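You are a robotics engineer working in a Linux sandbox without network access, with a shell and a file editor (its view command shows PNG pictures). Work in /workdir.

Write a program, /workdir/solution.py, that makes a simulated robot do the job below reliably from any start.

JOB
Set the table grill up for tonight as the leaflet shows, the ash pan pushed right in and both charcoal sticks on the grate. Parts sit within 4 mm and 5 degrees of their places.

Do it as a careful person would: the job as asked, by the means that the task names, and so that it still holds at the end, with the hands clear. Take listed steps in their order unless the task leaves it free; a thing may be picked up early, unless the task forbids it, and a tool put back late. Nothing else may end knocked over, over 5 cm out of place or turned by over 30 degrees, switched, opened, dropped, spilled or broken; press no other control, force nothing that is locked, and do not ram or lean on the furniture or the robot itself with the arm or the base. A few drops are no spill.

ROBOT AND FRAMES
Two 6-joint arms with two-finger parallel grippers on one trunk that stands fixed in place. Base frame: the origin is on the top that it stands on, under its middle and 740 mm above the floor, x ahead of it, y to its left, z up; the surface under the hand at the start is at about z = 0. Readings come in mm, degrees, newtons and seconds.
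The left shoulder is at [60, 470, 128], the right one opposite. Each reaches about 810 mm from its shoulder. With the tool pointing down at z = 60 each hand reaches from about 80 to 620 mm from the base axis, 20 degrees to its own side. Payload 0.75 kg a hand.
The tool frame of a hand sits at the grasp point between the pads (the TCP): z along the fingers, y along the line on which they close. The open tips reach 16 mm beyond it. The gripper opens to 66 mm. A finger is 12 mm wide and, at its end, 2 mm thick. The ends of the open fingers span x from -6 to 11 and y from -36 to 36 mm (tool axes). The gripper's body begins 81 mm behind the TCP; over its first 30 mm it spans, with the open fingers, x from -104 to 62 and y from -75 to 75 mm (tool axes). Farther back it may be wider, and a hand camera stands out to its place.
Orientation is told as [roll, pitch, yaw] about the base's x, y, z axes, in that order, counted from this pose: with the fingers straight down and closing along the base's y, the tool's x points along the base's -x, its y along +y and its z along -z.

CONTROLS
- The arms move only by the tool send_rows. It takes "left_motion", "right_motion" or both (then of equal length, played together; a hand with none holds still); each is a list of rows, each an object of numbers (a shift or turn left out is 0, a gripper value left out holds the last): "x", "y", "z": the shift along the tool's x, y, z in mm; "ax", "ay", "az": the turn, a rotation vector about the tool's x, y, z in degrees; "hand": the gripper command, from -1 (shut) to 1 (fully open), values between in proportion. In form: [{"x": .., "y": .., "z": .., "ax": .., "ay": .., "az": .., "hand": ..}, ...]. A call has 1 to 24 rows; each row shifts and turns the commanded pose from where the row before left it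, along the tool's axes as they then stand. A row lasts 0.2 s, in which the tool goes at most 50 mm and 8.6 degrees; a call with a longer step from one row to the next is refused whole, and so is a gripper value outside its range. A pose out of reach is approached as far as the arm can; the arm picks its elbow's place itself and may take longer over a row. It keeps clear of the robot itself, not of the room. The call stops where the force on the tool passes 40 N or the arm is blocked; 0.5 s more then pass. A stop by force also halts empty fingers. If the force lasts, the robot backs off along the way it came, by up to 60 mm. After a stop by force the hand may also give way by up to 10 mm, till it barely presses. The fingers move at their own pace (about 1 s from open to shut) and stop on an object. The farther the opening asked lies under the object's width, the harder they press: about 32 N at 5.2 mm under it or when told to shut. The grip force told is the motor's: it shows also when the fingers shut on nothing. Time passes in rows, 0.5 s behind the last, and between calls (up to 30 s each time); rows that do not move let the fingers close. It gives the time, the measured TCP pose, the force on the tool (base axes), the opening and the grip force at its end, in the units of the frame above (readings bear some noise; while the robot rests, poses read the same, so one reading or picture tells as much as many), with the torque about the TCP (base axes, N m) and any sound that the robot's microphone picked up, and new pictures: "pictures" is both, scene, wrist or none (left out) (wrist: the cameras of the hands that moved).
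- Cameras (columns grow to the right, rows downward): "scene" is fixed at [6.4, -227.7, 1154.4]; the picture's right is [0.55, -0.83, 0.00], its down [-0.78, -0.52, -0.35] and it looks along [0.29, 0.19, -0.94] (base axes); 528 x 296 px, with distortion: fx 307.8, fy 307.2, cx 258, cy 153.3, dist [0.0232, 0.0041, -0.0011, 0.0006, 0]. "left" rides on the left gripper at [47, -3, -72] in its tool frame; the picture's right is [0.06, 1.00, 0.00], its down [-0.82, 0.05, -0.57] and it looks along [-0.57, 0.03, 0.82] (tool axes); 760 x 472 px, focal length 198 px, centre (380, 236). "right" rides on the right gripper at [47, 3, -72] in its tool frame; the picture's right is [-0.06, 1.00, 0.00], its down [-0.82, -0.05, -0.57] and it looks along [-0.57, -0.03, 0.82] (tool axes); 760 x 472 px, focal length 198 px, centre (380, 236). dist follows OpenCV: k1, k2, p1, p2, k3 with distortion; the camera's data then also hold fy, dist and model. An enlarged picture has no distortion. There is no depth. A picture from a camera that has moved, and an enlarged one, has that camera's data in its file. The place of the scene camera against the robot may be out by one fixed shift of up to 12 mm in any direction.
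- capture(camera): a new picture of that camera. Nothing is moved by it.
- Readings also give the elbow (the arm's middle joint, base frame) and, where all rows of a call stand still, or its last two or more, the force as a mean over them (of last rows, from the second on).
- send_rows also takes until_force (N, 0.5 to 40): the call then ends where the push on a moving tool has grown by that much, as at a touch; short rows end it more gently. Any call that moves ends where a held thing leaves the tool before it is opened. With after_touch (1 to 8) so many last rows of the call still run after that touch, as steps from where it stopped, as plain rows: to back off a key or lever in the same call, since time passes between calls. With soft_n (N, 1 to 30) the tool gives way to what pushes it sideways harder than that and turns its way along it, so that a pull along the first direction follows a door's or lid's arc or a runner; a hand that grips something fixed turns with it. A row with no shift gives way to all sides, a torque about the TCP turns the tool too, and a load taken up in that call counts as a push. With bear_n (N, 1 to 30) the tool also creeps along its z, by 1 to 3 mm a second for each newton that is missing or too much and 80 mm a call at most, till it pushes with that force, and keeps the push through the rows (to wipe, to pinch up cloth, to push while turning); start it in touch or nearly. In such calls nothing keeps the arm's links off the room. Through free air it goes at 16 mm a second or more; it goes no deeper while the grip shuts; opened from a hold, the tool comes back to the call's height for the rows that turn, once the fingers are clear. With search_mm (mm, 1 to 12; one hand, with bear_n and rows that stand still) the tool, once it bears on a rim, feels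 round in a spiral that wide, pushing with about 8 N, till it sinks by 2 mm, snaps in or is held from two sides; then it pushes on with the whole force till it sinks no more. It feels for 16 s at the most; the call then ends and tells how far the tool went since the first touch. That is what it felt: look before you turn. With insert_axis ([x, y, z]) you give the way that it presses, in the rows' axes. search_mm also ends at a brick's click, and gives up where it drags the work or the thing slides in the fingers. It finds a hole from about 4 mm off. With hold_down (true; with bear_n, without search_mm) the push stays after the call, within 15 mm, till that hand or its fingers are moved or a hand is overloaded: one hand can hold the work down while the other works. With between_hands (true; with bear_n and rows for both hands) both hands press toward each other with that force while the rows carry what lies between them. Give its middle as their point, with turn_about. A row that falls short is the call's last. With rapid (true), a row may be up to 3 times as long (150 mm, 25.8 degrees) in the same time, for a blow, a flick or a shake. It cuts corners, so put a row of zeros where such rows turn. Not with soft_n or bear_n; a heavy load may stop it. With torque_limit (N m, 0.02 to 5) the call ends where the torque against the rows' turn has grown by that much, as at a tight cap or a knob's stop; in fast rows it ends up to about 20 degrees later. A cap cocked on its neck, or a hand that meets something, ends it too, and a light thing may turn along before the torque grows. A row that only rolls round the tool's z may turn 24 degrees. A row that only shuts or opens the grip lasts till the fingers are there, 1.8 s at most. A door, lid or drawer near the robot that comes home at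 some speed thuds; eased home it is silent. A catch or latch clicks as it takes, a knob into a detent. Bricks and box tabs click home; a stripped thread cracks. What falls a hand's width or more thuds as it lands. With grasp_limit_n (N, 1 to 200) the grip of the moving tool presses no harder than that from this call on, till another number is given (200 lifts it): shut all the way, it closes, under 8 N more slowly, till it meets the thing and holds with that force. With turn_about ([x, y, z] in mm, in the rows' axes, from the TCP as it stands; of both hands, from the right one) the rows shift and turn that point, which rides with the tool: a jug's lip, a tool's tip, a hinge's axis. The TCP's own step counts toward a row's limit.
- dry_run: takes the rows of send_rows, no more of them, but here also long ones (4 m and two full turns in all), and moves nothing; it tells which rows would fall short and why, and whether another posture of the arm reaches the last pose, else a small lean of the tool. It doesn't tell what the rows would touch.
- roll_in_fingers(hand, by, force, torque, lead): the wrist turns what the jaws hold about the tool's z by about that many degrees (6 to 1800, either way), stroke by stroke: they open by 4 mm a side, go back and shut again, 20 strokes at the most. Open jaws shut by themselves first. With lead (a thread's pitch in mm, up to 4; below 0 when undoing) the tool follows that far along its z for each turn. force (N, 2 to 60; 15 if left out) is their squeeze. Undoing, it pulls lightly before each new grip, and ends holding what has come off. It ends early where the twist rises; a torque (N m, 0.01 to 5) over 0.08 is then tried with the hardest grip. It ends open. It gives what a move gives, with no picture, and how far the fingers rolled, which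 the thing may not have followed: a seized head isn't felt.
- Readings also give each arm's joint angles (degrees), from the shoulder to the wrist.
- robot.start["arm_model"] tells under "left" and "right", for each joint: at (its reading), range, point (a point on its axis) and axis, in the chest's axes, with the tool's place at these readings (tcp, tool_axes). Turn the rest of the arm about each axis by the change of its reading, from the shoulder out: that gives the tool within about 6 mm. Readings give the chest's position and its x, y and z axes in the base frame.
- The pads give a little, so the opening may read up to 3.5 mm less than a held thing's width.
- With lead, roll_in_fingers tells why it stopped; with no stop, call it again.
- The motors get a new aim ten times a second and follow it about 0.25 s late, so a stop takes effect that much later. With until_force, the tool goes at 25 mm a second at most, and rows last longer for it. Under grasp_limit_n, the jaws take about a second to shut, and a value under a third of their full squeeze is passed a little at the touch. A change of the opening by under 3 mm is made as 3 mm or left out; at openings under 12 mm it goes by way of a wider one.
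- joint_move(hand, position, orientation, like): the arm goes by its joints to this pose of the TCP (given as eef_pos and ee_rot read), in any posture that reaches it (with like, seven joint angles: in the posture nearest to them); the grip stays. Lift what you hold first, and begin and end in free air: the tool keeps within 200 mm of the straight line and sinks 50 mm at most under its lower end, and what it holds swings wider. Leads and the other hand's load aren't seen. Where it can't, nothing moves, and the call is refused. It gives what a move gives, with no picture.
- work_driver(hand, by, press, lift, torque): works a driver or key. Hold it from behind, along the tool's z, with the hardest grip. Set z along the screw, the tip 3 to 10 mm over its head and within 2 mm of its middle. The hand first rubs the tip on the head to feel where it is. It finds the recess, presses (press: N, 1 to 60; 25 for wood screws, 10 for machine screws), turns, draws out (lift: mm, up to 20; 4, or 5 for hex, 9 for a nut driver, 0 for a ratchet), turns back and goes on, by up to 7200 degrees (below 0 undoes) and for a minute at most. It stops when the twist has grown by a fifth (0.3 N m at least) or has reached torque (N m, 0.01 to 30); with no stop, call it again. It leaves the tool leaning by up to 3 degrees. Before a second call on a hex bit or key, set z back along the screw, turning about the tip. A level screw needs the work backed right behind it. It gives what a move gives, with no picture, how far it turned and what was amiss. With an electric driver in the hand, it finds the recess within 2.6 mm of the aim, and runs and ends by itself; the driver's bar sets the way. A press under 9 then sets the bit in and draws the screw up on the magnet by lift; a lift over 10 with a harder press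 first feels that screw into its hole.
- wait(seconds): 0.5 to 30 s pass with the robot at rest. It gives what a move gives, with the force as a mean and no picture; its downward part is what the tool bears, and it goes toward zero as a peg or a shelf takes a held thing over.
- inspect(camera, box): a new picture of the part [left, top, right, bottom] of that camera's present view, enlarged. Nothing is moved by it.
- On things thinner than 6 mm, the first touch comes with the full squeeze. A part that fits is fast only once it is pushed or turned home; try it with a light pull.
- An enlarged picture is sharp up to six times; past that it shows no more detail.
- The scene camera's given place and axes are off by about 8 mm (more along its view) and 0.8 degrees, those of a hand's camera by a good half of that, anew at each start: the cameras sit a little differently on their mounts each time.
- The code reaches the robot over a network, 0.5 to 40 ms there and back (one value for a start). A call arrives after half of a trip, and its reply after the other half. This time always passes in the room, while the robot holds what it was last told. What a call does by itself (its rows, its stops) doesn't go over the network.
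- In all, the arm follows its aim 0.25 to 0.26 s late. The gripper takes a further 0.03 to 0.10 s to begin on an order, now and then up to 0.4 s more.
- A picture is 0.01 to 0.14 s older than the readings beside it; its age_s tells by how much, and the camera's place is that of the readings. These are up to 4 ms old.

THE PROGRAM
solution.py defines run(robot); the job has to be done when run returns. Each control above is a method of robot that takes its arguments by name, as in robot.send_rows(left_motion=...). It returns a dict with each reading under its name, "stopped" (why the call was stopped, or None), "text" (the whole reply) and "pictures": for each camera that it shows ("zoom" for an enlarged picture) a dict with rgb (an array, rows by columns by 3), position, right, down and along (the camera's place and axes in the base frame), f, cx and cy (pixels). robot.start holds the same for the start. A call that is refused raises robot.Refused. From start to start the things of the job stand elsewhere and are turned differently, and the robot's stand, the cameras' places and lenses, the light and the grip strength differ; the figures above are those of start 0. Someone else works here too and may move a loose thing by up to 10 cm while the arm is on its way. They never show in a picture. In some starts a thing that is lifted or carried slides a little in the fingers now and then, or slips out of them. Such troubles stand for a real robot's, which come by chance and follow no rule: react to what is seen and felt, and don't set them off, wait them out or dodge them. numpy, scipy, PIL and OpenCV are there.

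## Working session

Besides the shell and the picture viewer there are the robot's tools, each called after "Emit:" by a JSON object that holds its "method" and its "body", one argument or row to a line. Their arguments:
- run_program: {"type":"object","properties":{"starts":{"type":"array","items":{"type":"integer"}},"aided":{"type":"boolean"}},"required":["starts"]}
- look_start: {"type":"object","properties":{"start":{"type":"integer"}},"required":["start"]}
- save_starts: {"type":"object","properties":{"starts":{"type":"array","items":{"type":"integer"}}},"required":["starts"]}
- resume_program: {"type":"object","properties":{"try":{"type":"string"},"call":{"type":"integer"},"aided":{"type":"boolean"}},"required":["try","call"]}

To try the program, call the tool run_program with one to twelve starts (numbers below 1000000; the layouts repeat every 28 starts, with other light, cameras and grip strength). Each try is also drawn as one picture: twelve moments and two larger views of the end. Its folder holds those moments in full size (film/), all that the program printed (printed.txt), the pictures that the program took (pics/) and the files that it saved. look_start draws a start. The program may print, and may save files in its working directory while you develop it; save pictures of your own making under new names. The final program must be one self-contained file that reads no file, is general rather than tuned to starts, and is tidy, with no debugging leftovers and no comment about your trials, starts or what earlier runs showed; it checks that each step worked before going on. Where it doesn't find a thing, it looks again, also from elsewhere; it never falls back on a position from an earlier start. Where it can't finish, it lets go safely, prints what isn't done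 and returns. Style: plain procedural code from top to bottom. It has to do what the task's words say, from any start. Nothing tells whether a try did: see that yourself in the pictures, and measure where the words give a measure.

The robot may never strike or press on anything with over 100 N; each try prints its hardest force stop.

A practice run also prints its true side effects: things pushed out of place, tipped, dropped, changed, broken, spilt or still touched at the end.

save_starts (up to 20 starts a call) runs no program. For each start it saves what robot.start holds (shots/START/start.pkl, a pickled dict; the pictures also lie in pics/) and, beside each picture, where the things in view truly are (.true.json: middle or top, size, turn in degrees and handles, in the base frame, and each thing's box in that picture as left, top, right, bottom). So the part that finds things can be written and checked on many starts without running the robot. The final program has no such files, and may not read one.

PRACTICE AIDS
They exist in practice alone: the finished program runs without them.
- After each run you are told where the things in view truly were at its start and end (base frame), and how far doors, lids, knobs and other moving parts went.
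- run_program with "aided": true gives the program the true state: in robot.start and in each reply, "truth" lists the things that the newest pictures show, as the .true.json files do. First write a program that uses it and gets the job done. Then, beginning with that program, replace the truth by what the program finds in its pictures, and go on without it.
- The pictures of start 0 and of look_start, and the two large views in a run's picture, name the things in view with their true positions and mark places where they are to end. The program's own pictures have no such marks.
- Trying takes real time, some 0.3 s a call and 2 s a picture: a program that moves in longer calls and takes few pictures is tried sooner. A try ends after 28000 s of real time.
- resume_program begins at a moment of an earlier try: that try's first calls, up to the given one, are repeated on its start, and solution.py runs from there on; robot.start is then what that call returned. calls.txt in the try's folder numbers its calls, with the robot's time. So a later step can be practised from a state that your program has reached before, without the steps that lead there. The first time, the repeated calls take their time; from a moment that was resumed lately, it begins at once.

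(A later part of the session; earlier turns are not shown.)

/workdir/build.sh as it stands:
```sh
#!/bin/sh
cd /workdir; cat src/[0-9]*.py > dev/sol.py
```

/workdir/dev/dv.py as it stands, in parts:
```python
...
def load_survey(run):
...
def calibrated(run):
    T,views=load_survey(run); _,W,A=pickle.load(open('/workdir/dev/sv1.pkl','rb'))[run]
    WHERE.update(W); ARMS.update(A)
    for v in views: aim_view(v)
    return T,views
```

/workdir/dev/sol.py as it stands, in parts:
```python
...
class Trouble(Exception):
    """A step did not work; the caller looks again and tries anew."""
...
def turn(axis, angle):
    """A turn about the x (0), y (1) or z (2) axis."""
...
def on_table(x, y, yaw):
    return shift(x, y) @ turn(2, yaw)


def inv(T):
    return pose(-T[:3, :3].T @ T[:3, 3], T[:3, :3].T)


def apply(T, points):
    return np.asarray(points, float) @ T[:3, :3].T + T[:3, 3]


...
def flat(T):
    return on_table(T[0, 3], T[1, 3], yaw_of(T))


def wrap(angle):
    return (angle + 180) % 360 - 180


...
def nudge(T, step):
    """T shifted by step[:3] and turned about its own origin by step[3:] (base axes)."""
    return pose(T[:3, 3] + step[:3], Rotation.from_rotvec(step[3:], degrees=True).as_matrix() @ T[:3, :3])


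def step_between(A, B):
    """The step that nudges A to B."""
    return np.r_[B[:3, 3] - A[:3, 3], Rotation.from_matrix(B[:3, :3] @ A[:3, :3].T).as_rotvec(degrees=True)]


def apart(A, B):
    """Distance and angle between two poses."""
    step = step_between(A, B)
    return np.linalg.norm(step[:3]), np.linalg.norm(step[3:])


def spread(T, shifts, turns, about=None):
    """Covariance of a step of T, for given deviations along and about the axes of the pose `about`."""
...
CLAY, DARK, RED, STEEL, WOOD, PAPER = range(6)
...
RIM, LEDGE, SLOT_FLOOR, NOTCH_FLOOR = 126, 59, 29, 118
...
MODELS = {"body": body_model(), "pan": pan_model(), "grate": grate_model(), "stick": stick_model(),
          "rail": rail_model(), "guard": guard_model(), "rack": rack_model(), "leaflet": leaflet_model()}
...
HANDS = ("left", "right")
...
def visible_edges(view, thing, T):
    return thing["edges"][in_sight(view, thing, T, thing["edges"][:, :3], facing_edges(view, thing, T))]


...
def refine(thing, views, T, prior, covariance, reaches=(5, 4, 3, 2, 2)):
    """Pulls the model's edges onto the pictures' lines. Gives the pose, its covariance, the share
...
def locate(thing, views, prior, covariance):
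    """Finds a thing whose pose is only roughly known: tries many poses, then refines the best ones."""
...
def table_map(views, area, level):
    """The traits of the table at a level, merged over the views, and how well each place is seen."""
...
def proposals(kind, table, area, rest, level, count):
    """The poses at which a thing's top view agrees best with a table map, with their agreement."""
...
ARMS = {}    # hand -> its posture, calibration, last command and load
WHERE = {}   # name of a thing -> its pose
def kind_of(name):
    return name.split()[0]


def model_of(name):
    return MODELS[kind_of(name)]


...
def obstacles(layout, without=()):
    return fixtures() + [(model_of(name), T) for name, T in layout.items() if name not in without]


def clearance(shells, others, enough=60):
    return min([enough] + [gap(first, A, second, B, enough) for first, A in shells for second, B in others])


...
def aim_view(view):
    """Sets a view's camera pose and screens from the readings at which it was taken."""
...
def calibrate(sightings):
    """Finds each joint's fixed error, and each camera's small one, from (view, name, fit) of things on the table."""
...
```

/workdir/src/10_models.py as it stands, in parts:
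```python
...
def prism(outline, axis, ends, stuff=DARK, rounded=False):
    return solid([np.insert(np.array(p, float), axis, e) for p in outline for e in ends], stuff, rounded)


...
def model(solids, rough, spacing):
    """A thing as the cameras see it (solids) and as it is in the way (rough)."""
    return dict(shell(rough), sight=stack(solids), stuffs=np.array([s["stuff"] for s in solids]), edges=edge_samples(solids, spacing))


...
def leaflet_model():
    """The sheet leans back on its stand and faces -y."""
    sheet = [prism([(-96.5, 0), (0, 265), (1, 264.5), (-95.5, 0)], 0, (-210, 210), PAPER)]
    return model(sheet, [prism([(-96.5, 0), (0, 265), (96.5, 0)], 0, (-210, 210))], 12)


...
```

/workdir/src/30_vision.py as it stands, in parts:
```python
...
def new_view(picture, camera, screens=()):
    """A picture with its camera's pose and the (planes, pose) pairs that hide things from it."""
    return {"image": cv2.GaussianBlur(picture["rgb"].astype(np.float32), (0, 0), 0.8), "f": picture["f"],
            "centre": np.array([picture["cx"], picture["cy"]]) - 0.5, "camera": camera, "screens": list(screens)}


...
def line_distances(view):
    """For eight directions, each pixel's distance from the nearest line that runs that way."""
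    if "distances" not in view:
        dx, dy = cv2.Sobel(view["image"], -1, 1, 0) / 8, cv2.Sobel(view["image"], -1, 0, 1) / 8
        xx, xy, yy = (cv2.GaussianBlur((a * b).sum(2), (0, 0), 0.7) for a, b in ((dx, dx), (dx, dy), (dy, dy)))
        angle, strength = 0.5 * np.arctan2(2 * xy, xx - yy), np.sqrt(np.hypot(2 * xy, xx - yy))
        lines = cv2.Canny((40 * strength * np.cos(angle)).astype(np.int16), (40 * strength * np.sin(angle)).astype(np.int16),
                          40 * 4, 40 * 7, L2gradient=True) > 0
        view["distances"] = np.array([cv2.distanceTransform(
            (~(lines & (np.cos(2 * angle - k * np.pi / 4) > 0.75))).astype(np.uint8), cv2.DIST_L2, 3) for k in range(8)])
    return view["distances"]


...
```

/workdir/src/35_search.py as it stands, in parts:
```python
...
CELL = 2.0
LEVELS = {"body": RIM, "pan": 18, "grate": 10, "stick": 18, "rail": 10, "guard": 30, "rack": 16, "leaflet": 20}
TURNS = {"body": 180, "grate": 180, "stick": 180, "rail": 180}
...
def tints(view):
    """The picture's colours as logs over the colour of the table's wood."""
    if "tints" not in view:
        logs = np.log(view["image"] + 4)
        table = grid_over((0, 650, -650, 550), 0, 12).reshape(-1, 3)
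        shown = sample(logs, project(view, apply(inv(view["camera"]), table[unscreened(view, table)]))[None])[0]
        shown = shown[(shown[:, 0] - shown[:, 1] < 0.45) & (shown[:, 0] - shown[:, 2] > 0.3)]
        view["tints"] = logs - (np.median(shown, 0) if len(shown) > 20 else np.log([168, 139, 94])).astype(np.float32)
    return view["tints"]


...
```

View /tmp/m.png

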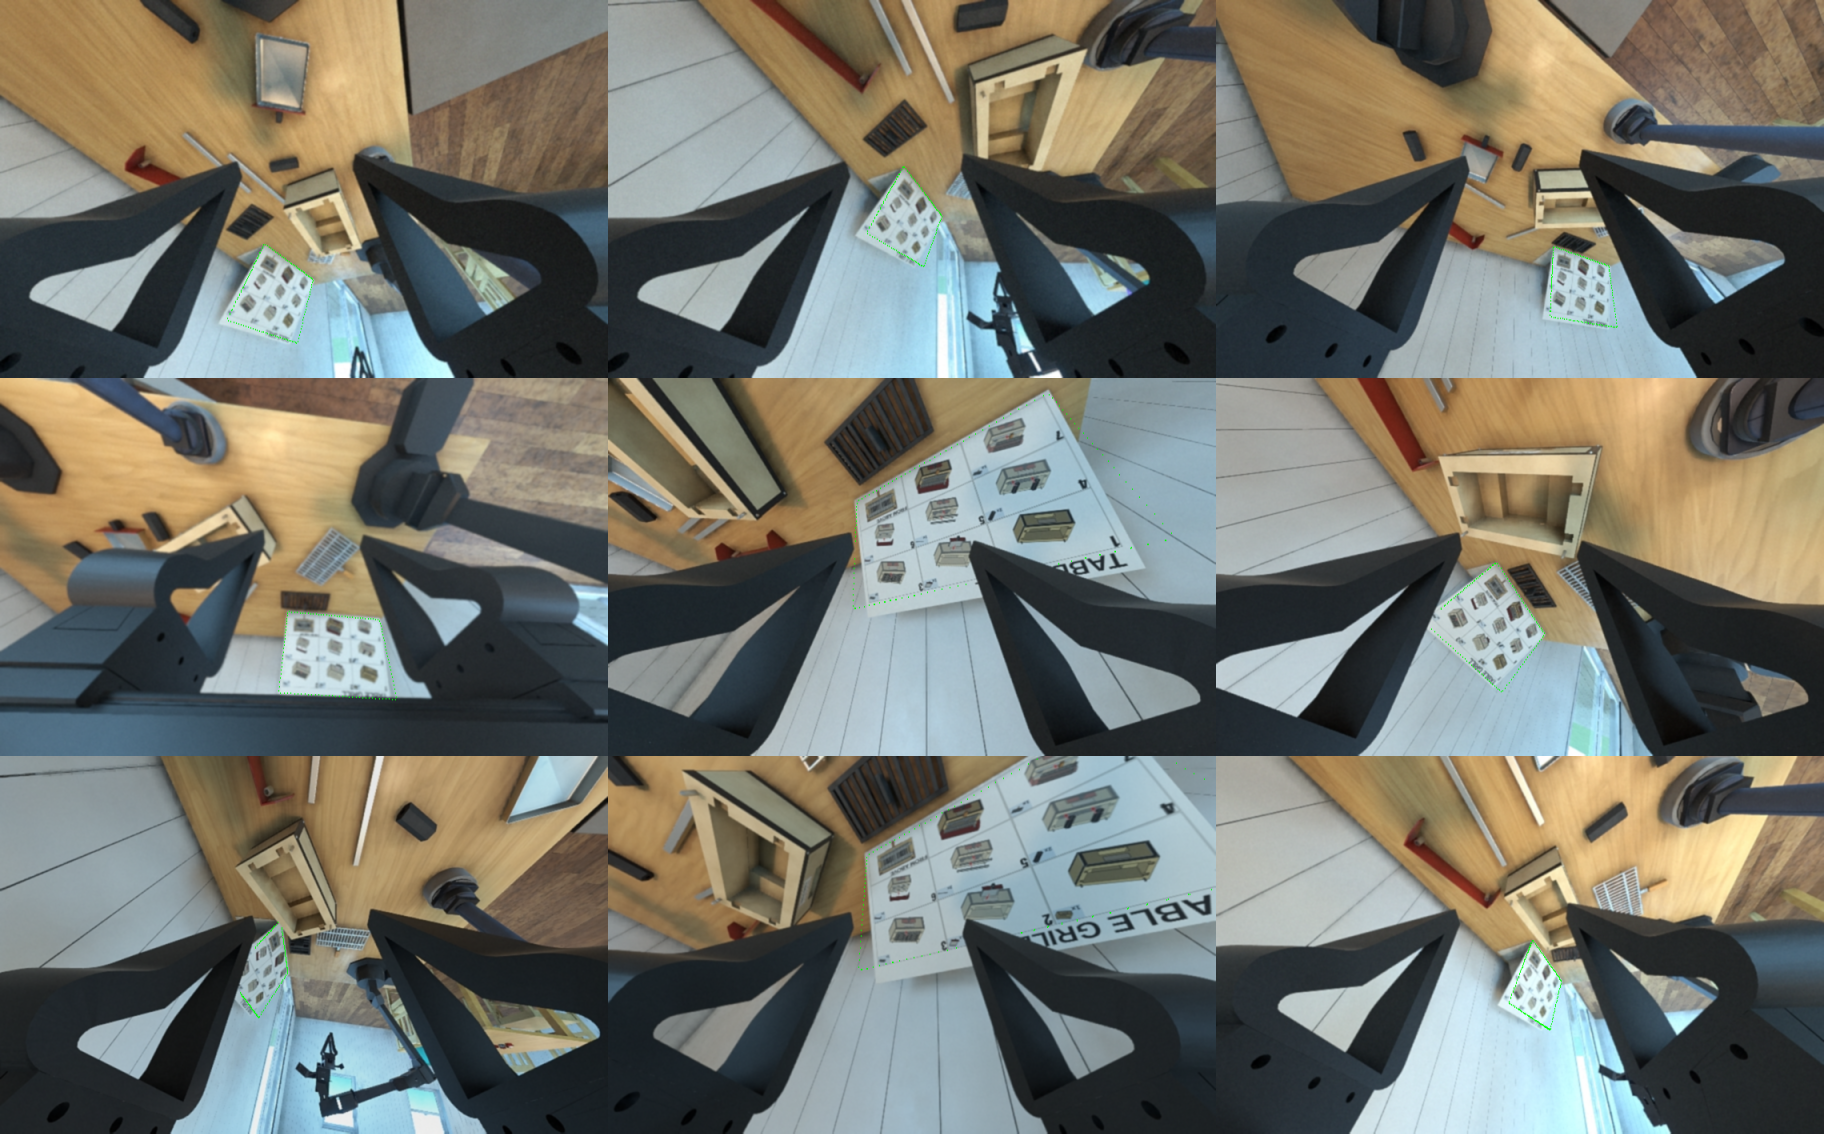

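```bash
cd /workdir/dev && cat > sv6.py <<'E'
from dv import *
R=pickle.load(open('sv1.pkl','rb')); D=[]
for run in R:
    T,views=calibrated(run)
    for v in views: v['screens']=v['screens']+[(MODELS['body']['planes'],WHERE['body'])]
    D.append((T['leaflet'],views))
for ay,az in ((25,265),(35,265),(45,265),(55,265),(35,275),(45,275),(45,255)):
    sheet=[prism([(-96.5, 0), (ay, az), (ay+1, az-.5), (-95.5, 0)], 0, (-210, 210), PAPER)]; L=model(sheet,sheet,12)
    print(ay,az,np.array([refine(L,views,P,P,spread(P,(4,4,.1),(.05,.05,2)))['match'] for P,views in D]))
E
python3 sv6.py
```

```text
25 265 [0.59 0.65 0.56 0.52 0.59 0.67 0.67]
35 265 [0.66 0.69 0.62 0.59 0.62 0.71 0.7 ]
45 265 [0.71 0.78 0.69 0.57 0.65 0.74 0.67]
55 265 [0.72 0.81 0.77 0.79 0.78 0.8  0.73]
35 275 [0.66 0.65 0.61 0.62 0.69 0.73 0.77]
45 275 [0.65 0.67 0.63 0.6  0.63 0.73 0.68]
45 255 [0.65 0.74 0.67 0.57 0.66 0.69 0.59]
```

```bash
cd /workdir/dev && sed -i 's/for ay,az in .*/for ay,az in ((52,265),(56,265),(60,265),(65,265),(56,261),(56,269),(62,270)):/' sv6.py && python3 sv6.py
```

```text
52 265 [0.79 0.83 0.84 0.79 0.81 0.78 0.7 ]
56 265 [0.69 0.79 0.73 0.77 0.76 0.79 0.73]
60 265 [0.63 0.73 0.69 0.64 0.65 0.73 0.67]
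65 265 [0.59 0.61 0.63 0.56 0.58 0.64 0.6 ]
56 261 [0.65 0.74 0.76 0.64 0.67 0.66 0.53]
56 269 [0.67 0.7  0.7  0.58 0.67 0.69 0.72]
62 270 [0.56 0.66 0.7  0.58 0.61 0.67 0.54]
```

```bash
cd /workdir && sed -i 's/(0, 265), (1, 264.5)/(52, 265), (53, 264.5)/; s/(-96.5, 0), (0, 265), (96.5, 0)/(-96.5, 0), (52, 265), (96.5, 0)/' src/10_models.py && ./build.sh && cd dev && cat > sv5.py <<'E'
from dv import *
R=pickle.load(open('sv1.pkl','rb')); ims=[]
AREA=(-150,786,-720,768)
for run in R:
    T,views=calibrated(run); t0=time.time()
    for v in views: v['screens']=v['screens']+[(MODELS['body']['planes'],WHERE['body'])]
    L=MODELS['leaflet']; out=[]
    for y in range(-600,601,120):
        P=on_table(630,y,-90)
        vs=sorted(views,key=lambda v:-len(visible_edges(v,L,P)))[:4]
        f=locate(L,vs,P,spread(P,(45,50,.1),(.05,.05,4)))
        g=refine(L,views,f['pose'],f['pose'],spread(P,(4,4,.1),(.05,.05,2)))
        out.append((g['match'],g['count'],np.hypot(*step_between(T['leaflet'],g['pose'])[:2])))
    print(run,' '.join('%.2f/%d/%d'%o for o in sorted(out)[::-1][:6]),time.time()-t0)
    for lev in (0,10,25):
        tm=table_map(views,AREA,lev)[0]
        print('    ',lev,' '.join('%.2f/%d'%(s,np.hypot(*step_between(T['leaflet'],Q)[:2])) for s,Q in proposals('leaflet',tm,AREA,np.eye(4),lev,5)))
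E
python3 sv5.py
```

```text
014_start28 0.79/847/6 0.79/847/6 0.79/846/6 0.79/847/6 0.55/897/135 0.51/833/414 3.260502338409424
     0 0.82/651 0.82/627 0.81/675 0.81/604 0.81/726
     10 0.82/945 0.82/730 0.81/706 0.81/893 0.81/809
     25 0.83/945 0.83/889 0.83/921 0.82/866 0.82/730
015_start29 0.83/655/1 0.83/655/1 0.83/655/1 0.83/655/1 0.47/678/144 0.39/782/472 2.911245346069336
     0 0.78/171 0.78/3 0.77/172 0.77/176 0.77/215
     10 0.79/11 0.78/171 0.78/172 0.77/26 0.77/132
     25 0.81/368 0.80/244 0.80/268 0.80/444 0.80/220
015_start33 0.84/667/4 0.84/667/4 0.84/667/4 0.69/480/139 0.53/758/146 0.40/899/280 3.0500130653381348
     0 0.78/169 0.78/6 0.78/441 0.78/469 0.78/417
     10 0.79/9 0.79/169 0.79/473 0.79/504 0.79/381
     25 0.80/468 0.80/381 0.80/504 0.80/405 0.80/428
015_start36 0.78/744/6 0.78/744/6 0.78/744/6 0.68/616/145 0.50/592/766 0.45/744/679 2.6554906368255615
     0 0.80/10 0.80/176 0.78/31 0.78/177 0.78/173
     10 0.80/12 0.80/172 0.79/28 0.79/173 0.79/933
     25 0.81/16 0.81/168 0.80/927 0.80/903 0.80/30
015_start38 0.81/722/2 0.81/722/2 0.81/722/2 0.53/562/506 0.52/561/510 0.51/523/600 2.7385618686676025
     0 0.79/171 0.79/409 0.79/374 0.79/354 0.78/12
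     10 0.81/409 0.81/374 0.81/350 0.80/330 0.80/311
     25 0.82/402 0.82/374 0.82/354 0.82/334 0.81/314
015_start39 0.78/657/4 0.78/656/4 0.78/656/4 0.63/617/137 0.63/617/137 0.52/746/282 3.0463523864746094
     0 0.79/163 0.79/2 0.77/165 0.77/22 0.77/167
     10 0.79/167 0.79/3 0.78/167 0.78/22 0.77/26
     25 0.80/167 0.80/15 0.78/24 0.78/165 0.78/9
015_start52 0.71/627/10 0.71/627/10 0.71/627/10 0.71/627/10 0.51/531/149 0.48/672/89 3.0514395236968994
     0 0.80/163 0.80/11 0.79/165 0.78/164 0.78/14
     10 0.81/6 0.80/163 0.79/30 0.79/169 0.78/18
     25 0.80/403 0.80/12 0.80/163 0.79/410 0.79/418
```

```bash
cd /workdir && python3 - <<'E'
s=open('src/30_vision.py').read()
s=s.replace('''"camera": camera, "screens": list(screens)}''','''"camera": camera, "screens": list(screens), "kept": {}}''')
s=s.replace('''    if "distances" not in view:''','''    if "distances" not in view["kept"]:''').replace('''view["distances"] = np.array(''','''view["kept"]["distances"] = np.array(''').replace('''return view["distances"]''','''return view["kept"]["distances"]''')
s=s.replace('''(lines & (np.cos(2 * angle - k * np.pi / 4) > 0.75))).astype(np.uint8), cv2.DIST_L2, 3) for k in range(8)])''','''(lines & (np.cos(2 * angle - k * np.pi / 4) > 0.75))).astype(np.uint8), cv2.DIST_L2, 3) for k in range(8)])''')
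open('src/30_vision.py','w').write(s)
s=open('src/35_search.py').read()
s=s.replace('''if "tints" not in view:''','''if "tints" not in view["kept"]:''').replace('''view["tints"] = logs''','''view["kept"]["tints"] = logs''').replace('''return view["tints"]''','''return view["kept"]["tints"]''')
s=s.replace(''', "rack": 16, "leaflet": 20}''',''', "rack": 16}''')
open('src/35_search.py','w').write(s)
E
cat > src/70_survey.py <<'E'
# ---------------------------------------------------------------- finding the things

PARTS = ("pan", "grate", "stick 1", "stick 2", "rail 1", "rail 2", "guard", "rack")
TABLE = (-150, 786, -720, 768)


def screened(views, name):
    """The views, knowing which other things may hide the named one."""
    others = [(model_of(other)["planes"], T) for other, T in WHERE.items() if other != name and other != "rack"]
    return [dict(view, screens=view["screens"] + others) for view in views]


def clearest(views, thing, T, count):
    """Those views that show most of a thing at T, and largest."""
    def worth(view):
        seen = apply(inv(view["camera"]) @ T, visible_edges(view, thing, T)[:, :3])
        return (1 / seen[:, 2]).sum()
    return sorted(views, key=worth, reverse=True)[:count]


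def find_body(views):
    """Where the body stands and which way round, from views whose poses are still some degrees off."""
    body, area, fits = MODELS["body"], (-48, 768, -504, 504), []
    for view in views:
        for _, T in proposals("body", table_map([view], area, RIM)[0], area, np.eye(4), RIM, 2):
            fit = locate(body, [view], T, spread(T, 2, 1.5, view["camera"]) + spread(T, (6, 6, 10), (2.5, 2.5, 3)))
            if fit["match"] > 0.75 and fit["count"] > 300:
                fits.append(flat(fit["pose"]))
    if not fits:
        raise Trouble("the grill's body was not found")
    return min(fits, key=lambda T: sum(min(apart(T, other)[0], 80) for other in fits))


def sightings_of(name, views, shifts, turns):
    T, thing = WHERE[name], model_of(name)
    fits = [(view, name, locate(thing, [view], T, spread(T, shifts, turns, view["camera"])))
            for view in screened(views, name) if len(visible_edges(view, thing, T)) > 0.12 * len(thing["edges"])]
    return [(view, name, fit) for view, name, fit in fits if fit["match"] > 0.62]


def calibrate_on_body(views):
    for shifts, turns in ((7, 2.8), (2, 0.6)):
        sightings = sightings_of("body", views, shifts, turns)
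        if any(sum(view["hand"] == hand for view, _, _ in sightings) < 3 for hand in HANDS):
            raise Trouble("the grill's body was not seen often enough")
        both = [sum(refine(MODELS["body"], [view], T, T, spread(T, 1, 0.3))["match"] for view, _, fit in sightings
                    for T in [fit["pose"] @ turn(2, angle)]) for angle in (0, 180)]
        calibrate(sightings)
        WHERE["body"] = WHERE["body"] @ turn(2, 180 * np.argmax(both))
        for view in views:
            aim_view(view)


def find_leaflet(views):
    """The leaflet stands somewhere along the back of the table and faces the robot."""
    leaflet, views, fits = MODELS["leaflet"], screened(views, "leaflet"), []
    for y in range(-600, 721, 110):
        T = on_table(630, y, -90)
        T = locate(leaflet, clearest(views, leaflet, T, 4), T, spread(T, (45, 50, 0.1), (0.05, 0.05, 5)))["pose"]
        fits.append(refine(leaflet, views, T, T, spread(T, (4, 4, 0.1), (0.05, 0.05, 2))))
    best = max(fits, key=lambda fit: (fit["match"] - 0.4) * fit["count"])
    if best["match"] < 0.58:
        raise Trouble("the leaflet was not found")
    return flat(best["pose"])


def candidates(name, views, area, rest=np.eye(4), count=6):
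    """Poses at which a part may lie on the table, with their merits, the best first."""
    kind, thing, views, found = kind_of(name), model_of(name), screened(views, name), []
    for score, T in proposals(kind, table_map(views, area, LEVELS[kind])[0], area, rest, LEVELS[kind], count):
        fit = locate(thing, clearest(views, thing, T, 4), T, spread(T, (4, 4, 0.3), (0.1, 0.1, 5 if kind == "stick" else 3)))
        if clearance([(thing, fit["pose"])], obstacles(WHERE, [name])) > -4:
            found.append((score + fit["match"] * min(1, fit["count"] / 40), fit["pose"]))
    return sorted(found, key=lambda pair: -pair[0])
E
./build.sh; cd dev; cat > sv7.py <<'E'
from dv import *
import glob
def miss(kind,P,Q):
    d=step_between(P,Q); m=TURNS.get(kind,360); return np.hypot(*d[:2]),abs(wrap(d[5]*360/m))*m/360
for run in [p.split('/')[-2] for p in sorted(glob.glob('../runs/*/survey.pkl'))]:
    T,views=load_survey(run); t0=time.time()
    WHERE['body']=find_body([v for v in views if v['tag']=='wide']); calibrate_on_body(views)
    WHERE['leaflet']=find_leaflet(views)
    print(run,step_between(T['body'],WHERE['body']),step_between(T['leaflet'],WHERE['leaflet']),'%.1f'%(time.time()-t0))
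    for name in ('pan','grate','rack','guard','rail 1','rail 2','stick 1','stick 2'):
        C=candidates(name,views,TABLE); kind=kind_of(name); WHERE[name]=C[0][1]
        print('  %-7s'%name,' '.join('%.2f%s'%(s,'*(%.1f,%.1f)'%m if m[0]<14 and m[1]<12 else '') for s,Q in C for m in [min(miss(kind,T[n],Q) for n in T if kind_of(n)==kind)]),'%.1fs'%(time.time()-t0))
E
python3 sv7.py
```

```text
014_start28 [2.47 2.11 0.   0.   0.   0.22] [1.96 5.96 0.   0.   0.   0.13] 17.3
  pan     1.66*(4.9,0.7) 1.38 1.30 1.27 1.25 1.21 21.4s
  grate   1.66*(5.5,0.2) 1.44 1.42 1.36 1.35 1.17 25.0s
  rack    1.78*(2.9,0.2) 1.70 1.65*(10.2,0.2) 1.63 1.62 1.61 29.6s
  guard   1.32*(7.7,0.9) 1.27*(7.6,0.8) 1.26*(7.8,0.9) 1.26*(7.8,0.9) 1.26*(7.6,0.9) 1.01 33.4s
  rail 1  1.64*(5.3,0.9) 1.58*(5.3,0.3) 1.57*(6.0,0.8) 1.54*(4.5,0.8) 1.41 1.40 35.8s
  rail 2  1.58*(5.3,0.3) 1.41 1.40 1.30 1.30 1.27 38.2s
  stick 1 1.70*(6.1,0.7) 1.61*(8.4,1.2) 1.54*(6.1,0.5) 40.2s
  stick 2 1.61*(8.4,1.2) 1.46*(8.3,1.1) 42.3s
015_start29 [-2.42 -1.27  0.    0.    0.    0.19] [-1.16  0.04  0.    0.    0.    0.4 ] 14.8
  pan     1.60*(2.3,0.3) 1.39 1.23 1.19 1.07 1.01 18.6s
  grate   1.51*(2.4,0.6) 1.38*(7.3,0.7) 1.35 1.26 1.22 1.10 21.7s
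  rack    1.54*(2.4,1.0) 1.53 1.50 1.48*(6.9,0.6) 1.45 1.42 25.9s
  guard   1.27*(2.9,0.1) 1.24*(2.8,0.1) 1.21*(3.1,0.2) 1.20*(2.8,0.2) 1.06 1.05 29.6s
  rail 1  1.61*(2.6,0.4) 1.59*(2.1,0.7) 1.56*(2.2,0.4) 1.55*(2.8,0.4) 1.54*(1.8,0.6) 1.34 32.1s
  rail 2  1.59*(2.1,0.7) 1.54*(1.8,0.6) 1.42 1.32 1.30 1.29 34.6s
  stick 1 1.78*(2.1,0.3) 1.60*(0.3,0.8) 1.40*(0.6,0.7) 1.12 1.07 0.99 36.5s
  stick 2 1.60*(0.3,0.8) 1.40*(0.6,0.7) 1.12 1.07 0.98 38.5s
015_start33 [-6.3   0.79  0.    0.    0.   -0.56] [-4.2  -1.43  0.    0.    0.   -0.27] 16.9
  pan     1.65*(6.9,0.4) 1.49 1.24 1.21 1.14 1.04 20.5s
  grate   1.75*(6.0,0.4) 1.49*(9.2,0.3) 1.48 1.38 1.37 1.16 23.8s
  rack    1.78*(6.2,0.5) 1.71 1.66*(11.0,0.5) 1.64 1.62 1.61 28.3s
  guard   1.41*(8.8,0.1) 1.35*(8.7,0.1) 1.34*(8.8,0.1) 1.33*(8.8,0.1) 1.12 1.05 32.5s
  rail 1  1.77*(8.0,0.0) 1.73*(8.2,0.5) 1.73*(8.1,0.1) 1.70*(7.8,0.1) 1.64*(8.3,0.5) 1.58*(12.1,0.4) 35.1s
  rail 2  1.73*(8.2,0.5) 1.64*(8.3,0.5) 1.58*(12.1,0.4) 1.43 1.41 1.36 37.8s
  stick 1 1.77*(7.8,0.3) 1.71*(8.6,0.2) 1.50*(8.9,1.7) 1.48*(8.0,1.2) 40.0s
  stick 2 1.71*(8.7,0.3) 1.50*(8.9,1.7) 1.49*(8.7,0.4) 1.48*(8.0,1.2) 42.2s
015_start36 [-5.92  1.04  0.    0.    0.    0.32] [-6.17  2.37  0.    0.    0.    0.29] 15.9
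  pan     1.68*(5.2,0.6) 1.41 1.24 1.16 1.10 1.07 19.2s
  grate   1.69*(8.0,0.3) 1.50*(10.5,0.2) 1.44 1.37 1.36 21.9s
  rack    1.80*(7.7,0.5) 1.76 1.67 1.64 1.64*(4.3,0.5) 1.61 26.2s
  guard   1.45*(4.9,0.1) 1.36*(4.8,0.1) 1.35*(4.9,0.1) 1.11 1.08 1.08 30.4s
  rail 1  1.78*(5.0,0.3) 1.75*(5.8,0.0) 1.73*(4.9,0.3) 1.62*(9.7,0.1) 1.57*(10.9,0.3) 1.51 33.2s
  rail 2  1.75*(5.8,0.0) 1.67*(6.0,0.1) 1.52 1.45 1.38 1.35 35.8s
  stick 1 1.77*(5.6,0.2) 1.67*(3.9,0.8) 1.60*(5.7,0.3) 1.51*(3.8,1.2) 38.0s
  stick 2 1.67*(3.9,0.8) 1.51*(3.8,1.2) 1.47*(4.1,0.8) 40.2s
015_start38 [-4.11  0.71  0.    0.    0.   -0.17] [-2.22  1.37  0.    0.    0.    0.18] 16.4
  pan     1.63*(2.9,0.0) 1.43 1.31 1.27 1.16 1.11 20.4s
  grate   1.70*(4.2,0.3) 1.49*(12.1,0.3) 1.47*(11.7,0.3) 1.37 23.7s
  rack    1.75*(5.0,0.3) 1.69 1.62*(11.6,0.4) 1.62 1.59 28.0s
  guard   1.37*(3.7,0.2) 1.34*(3.8,0.1) 1.28*(3.7,0.1) 1.08 1.04 1.02*(13.8,0.2) 31.8s
  rail 1  1.75*(3.9,0.5) 1.75*(3.7,0.1) 1.69*(3.8,0.1) 1.69*(3.7,0.5) 1.67*(4.0,0.5) 1.58 34.1s
  rail 2  1.75*(3.7,0.1) 1.69*(3.8,0.1) 1.58 1.44 1.31 1.29 36.5s
  stick 1 1.74*(3.7,0.0) 1.68*(3.7,1.4) 1.57*(3.6,0.6) 38.4s
  stick 2 1.68*(3.7,1.4) 1.57*(3.6,0.6) 40.5s
015_start39 [-2.23 -2.3   0.    0.    0.    0.08] [ 2.66 -4.02  0.    0.    0.   -0.46] 16.6
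  pan     1.67*(4.0,1.1) 1.50 1.26 1.21 1.10 0.99 20.4s
  grate   1.76*(3.3,0.3) 1.52 1.50*(13.9,0.3) 1.41 1.40 1.29 23.7s
  rack    1.76*(3.7,0.0) 1.67 1.65 1.61 1.61 1.54 28.1s
  guard   1.35*(5.4,0.6) 1.33*(5.0,0.5) 1.25*(5.1,0.5) 1.04*(8.0,0.5) 1.03 0.84 32.1s
  rail 1  1.78*(3.3,0.2) 1.71*(6.8,0.2) 1.64*(7.3,0.2) 1.63*(6.4,0.2) 1.59 1.58*(9.0,0.2) 34.6s
  rail 2  1.71*(6.8,0.2) 1.64*(5.3,0.3) 1.53 1.45 1.41 1.37 37.2s
  stick 1 1.70*(4.9,0.9) 1.65*(4.9,0.5) 1.53*(5.1,1.1) 1.50*(5.0,0.8) 1.46*(4.9,0.7) 39.3s
  stick 2 1.65*(4.9,0.5) 1.50*(5.0,0.8) 1.46*(5.0,0.6) 1.31*(8.1,0.7) 41.6s
015_start52 [2.78 0.79 0.   0.   0.   0.05] [ 7.22  7.05  0.    0.    0.   -0.03] 15.6
  pan     1.66*(7.4,0.2) 1.45 1.14 1.04 0.91 0.91 19.0s
  grate   1.61*(5.0,0.7) 1.45 1.43*(12.5,0.7) 1.37 1.32 1.19 22.3s
  rack    1.70*(2.3,0.9) 1.63 1.60*(10.0,0.9) 1.56 1.55 1.54 26.8s
  guard   1.38*(6.2,0.3) 1.31*(6.4,0.3) 1.29*(6.0,0.3) 1.07 1.00 0.99 31.0s
  rail 1  1.76*(7.5,0.1) 1.75*(7.7,0.3) 1.71*(7.7,0.1) 1.70*(7.8,0.3) 1.55 1.55 33.6s
  rail 2  1.75*(7.7,0.3) 1.69*(8.0,0.3) 1.55 1.48 1.33 36.2s
  stick 1 1.66*(5.0,0.4) 1.58*(8.7,0.6) 1.49*(4.9,0.8) 1.42*(7.6,0.0) 1.41*(8.6,2.3) 38.3s
  stick 2 1.58*(8.7,0.7) 1.42*(7.6,0.0) 1.41*(8.7,2.3) 40.5s
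```

```bash
cd /workdir/dev; cat > sv8.py <<'E'
from dv import *
import glob
def miss(kind,P,Q):
    d=step_between(P,Q); m=TURNS.get(kind,360); return np.hypot(*d[:2]),abs(wrap(d[5]*360/m))*m/360
R=pickle.load(open('sv1.pkl','rb'))
for run in R:
    T,views=calibrated(run); t0=time.time()
    for n,P in T.items():
        if n=='body': continue
        P=nudge(P,step_between(T['body'],WHERE['body'])*(1,1,0,0,0,0))
        WHERE[n]=flat(locate(model_of(n),clearest(screened(views,n),model_of(n),P,4),P,spread(P,(4,4,.1),(.05,.05,2)))['pose'])
    print(run,' '.join('%.1f'%miss(kind_of(n),T[n],WHERE[n])[0] for n in T),'%.1f'%(time.time()-t0))
    for it in range(2):
        S=[(v,n,f) for n,P in WHERE.items() for v in screened(views,n) for f in [refine(model_of(n),[v],P,P,spread(P,1.5,.4,v['camera'])+spread(P,2,1.5))] if f['match']>.62 and f['count']>.12*len(model_of(n)['edges'])]
        calibrate(S)
        for v in views: aim_view(v)
        print('    ',len(S),'%.2f'%np.mean([f['match'] for _,_,f in S]),' '.join('%.1f'%miss(kind_of(n),T[n],WHERE[n])[0] for n in T),'%.1f'%(time.time()-t0),ARMS['right']['offsets'])
E
python3 sv8.py
```

```text
014_start28 3.3 5.9 6.4 5.8 5.7 8.8 6.0 8.2 2.7 7.5 2.5
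     92 0.87 3.6 6.3 6.1 5.5 6.1 8.7 6.5 7.6 3.0 7.0 8.7 [ 1.1   0.43 -0.6  -1.98 -1.68 -4.85]
     92 0.87 3.6 6.3 6.1 5.5 6.1 8.7 6.5 7.7 3.0 7.0 14.4 [ 1.1   0.44 -0.6  -1.98 -1.69 -4.85]
015_start29 2.7 2.2 2.5 2.1 2.6 1.3 1.9 2.7 4.3 1.8 2.7
     90 0.84 2.4 2.5 2.9 2.0 3.0 1.1 2.0 2.3 3.9 2.1 7.9 [ 1.53  0.54 -0.42 -3.9   0.23  0.89]
     91 0.84 2.5 2.6 3.0 2.1 3.1 1.2 2.1 2.3 3.8 2.1 12.8 [ 1.55  0.56 -0.37 -3.93  0.18  0.9 ]
015_start33 6.4 7.0 5.9 7.8 7.9 9.0 8.2 8.5 6.2 4.7 2.6
     91 0.89 6.1 6.8 5.5 7.3 7.7 7.9 8.4 8.0 5.9 3.8 8.7 [-1.5   0.1   0.1   3.87  2.07 -4.18]
     91 0.89 6.1 6.9 5.5 7.4 7.8 7.9 8.4 8.1 5.9 3.9 14.3 [-1.5   0.1   0.11  3.87  2.06 -4.18]
015_start36 6.0 5.3 8.0 5.7 5.8 4.0 5.0 4.9 7.7 6.3 2.5
     95 0.89 5.8 4.7 7.7 5.5 5.8 4.1 4.6 4.6 7.1 7.5 7.8 [ 0.2  -0.06  0.22  0.1   0.75 -1.28]
     95 0.89 5.8 4.7 7.7 5.5 5.8 4.1 4.6 4.6 7.1 7.6 13.4 [ 0.2  -0.06  0.22  0.1   0.75 -1.27]
015_start38 4.0 2.5 4.2 3.4 3.6 3.5 3.4 3.7 4.8 3.0 2.5
     104 0.88 4.0 2.4 4.1 3.7 3.9 3.8 3.8 3.9 5.1 3.0 8.1 [ 0.03 -0.25  0.17 -0.31  1.02  3.43]
     104 0.88 4.0 2.4 4.1 3.8 3.9 3.9 3.9 4.0 5.1 3.1 13.6 [ 0.03 -0.24  0.17 -0.3   1.01  3.43]
015_start39 3.2 4.1 3.1 4.9 3.4 5.2 6.8 5.2 3.8 4.6 2.3
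     101 0.89 3.7 3.9 3.5 5.1 3.9 5.1 6.4 5.5 3.6 3.4 8.0 [-0.76 -0.11 -0.    1.29  1.83 -3.15]
     101 0.89 3.7 3.9 3.6 5.1 3.9 5.1 6.3 5.5 3.7 3.4 13.9 [-0.76 -0.12  0.01  1.3   1.83 -3.15]
015_start52 2.9 7.5 5.2 5.1 7.5 8.5 7.9 6.2 2.3 7.9 2.4
     88 0.86 3.6 7.8 5.1 5.2 7.8 8.3 8.0 6.4 2.5 8.8 7.1 [ 0.63  0.11 -0.35 -0.89 -1.33 -0.23]
     88 0.86 3.8 8.0 5.1 5.3 7.9 8.5 7.9 6.5 2.8 9.0 11.7 [ 0.62  0.14 -0.37 -0.91 -1.32 -0.23]
```

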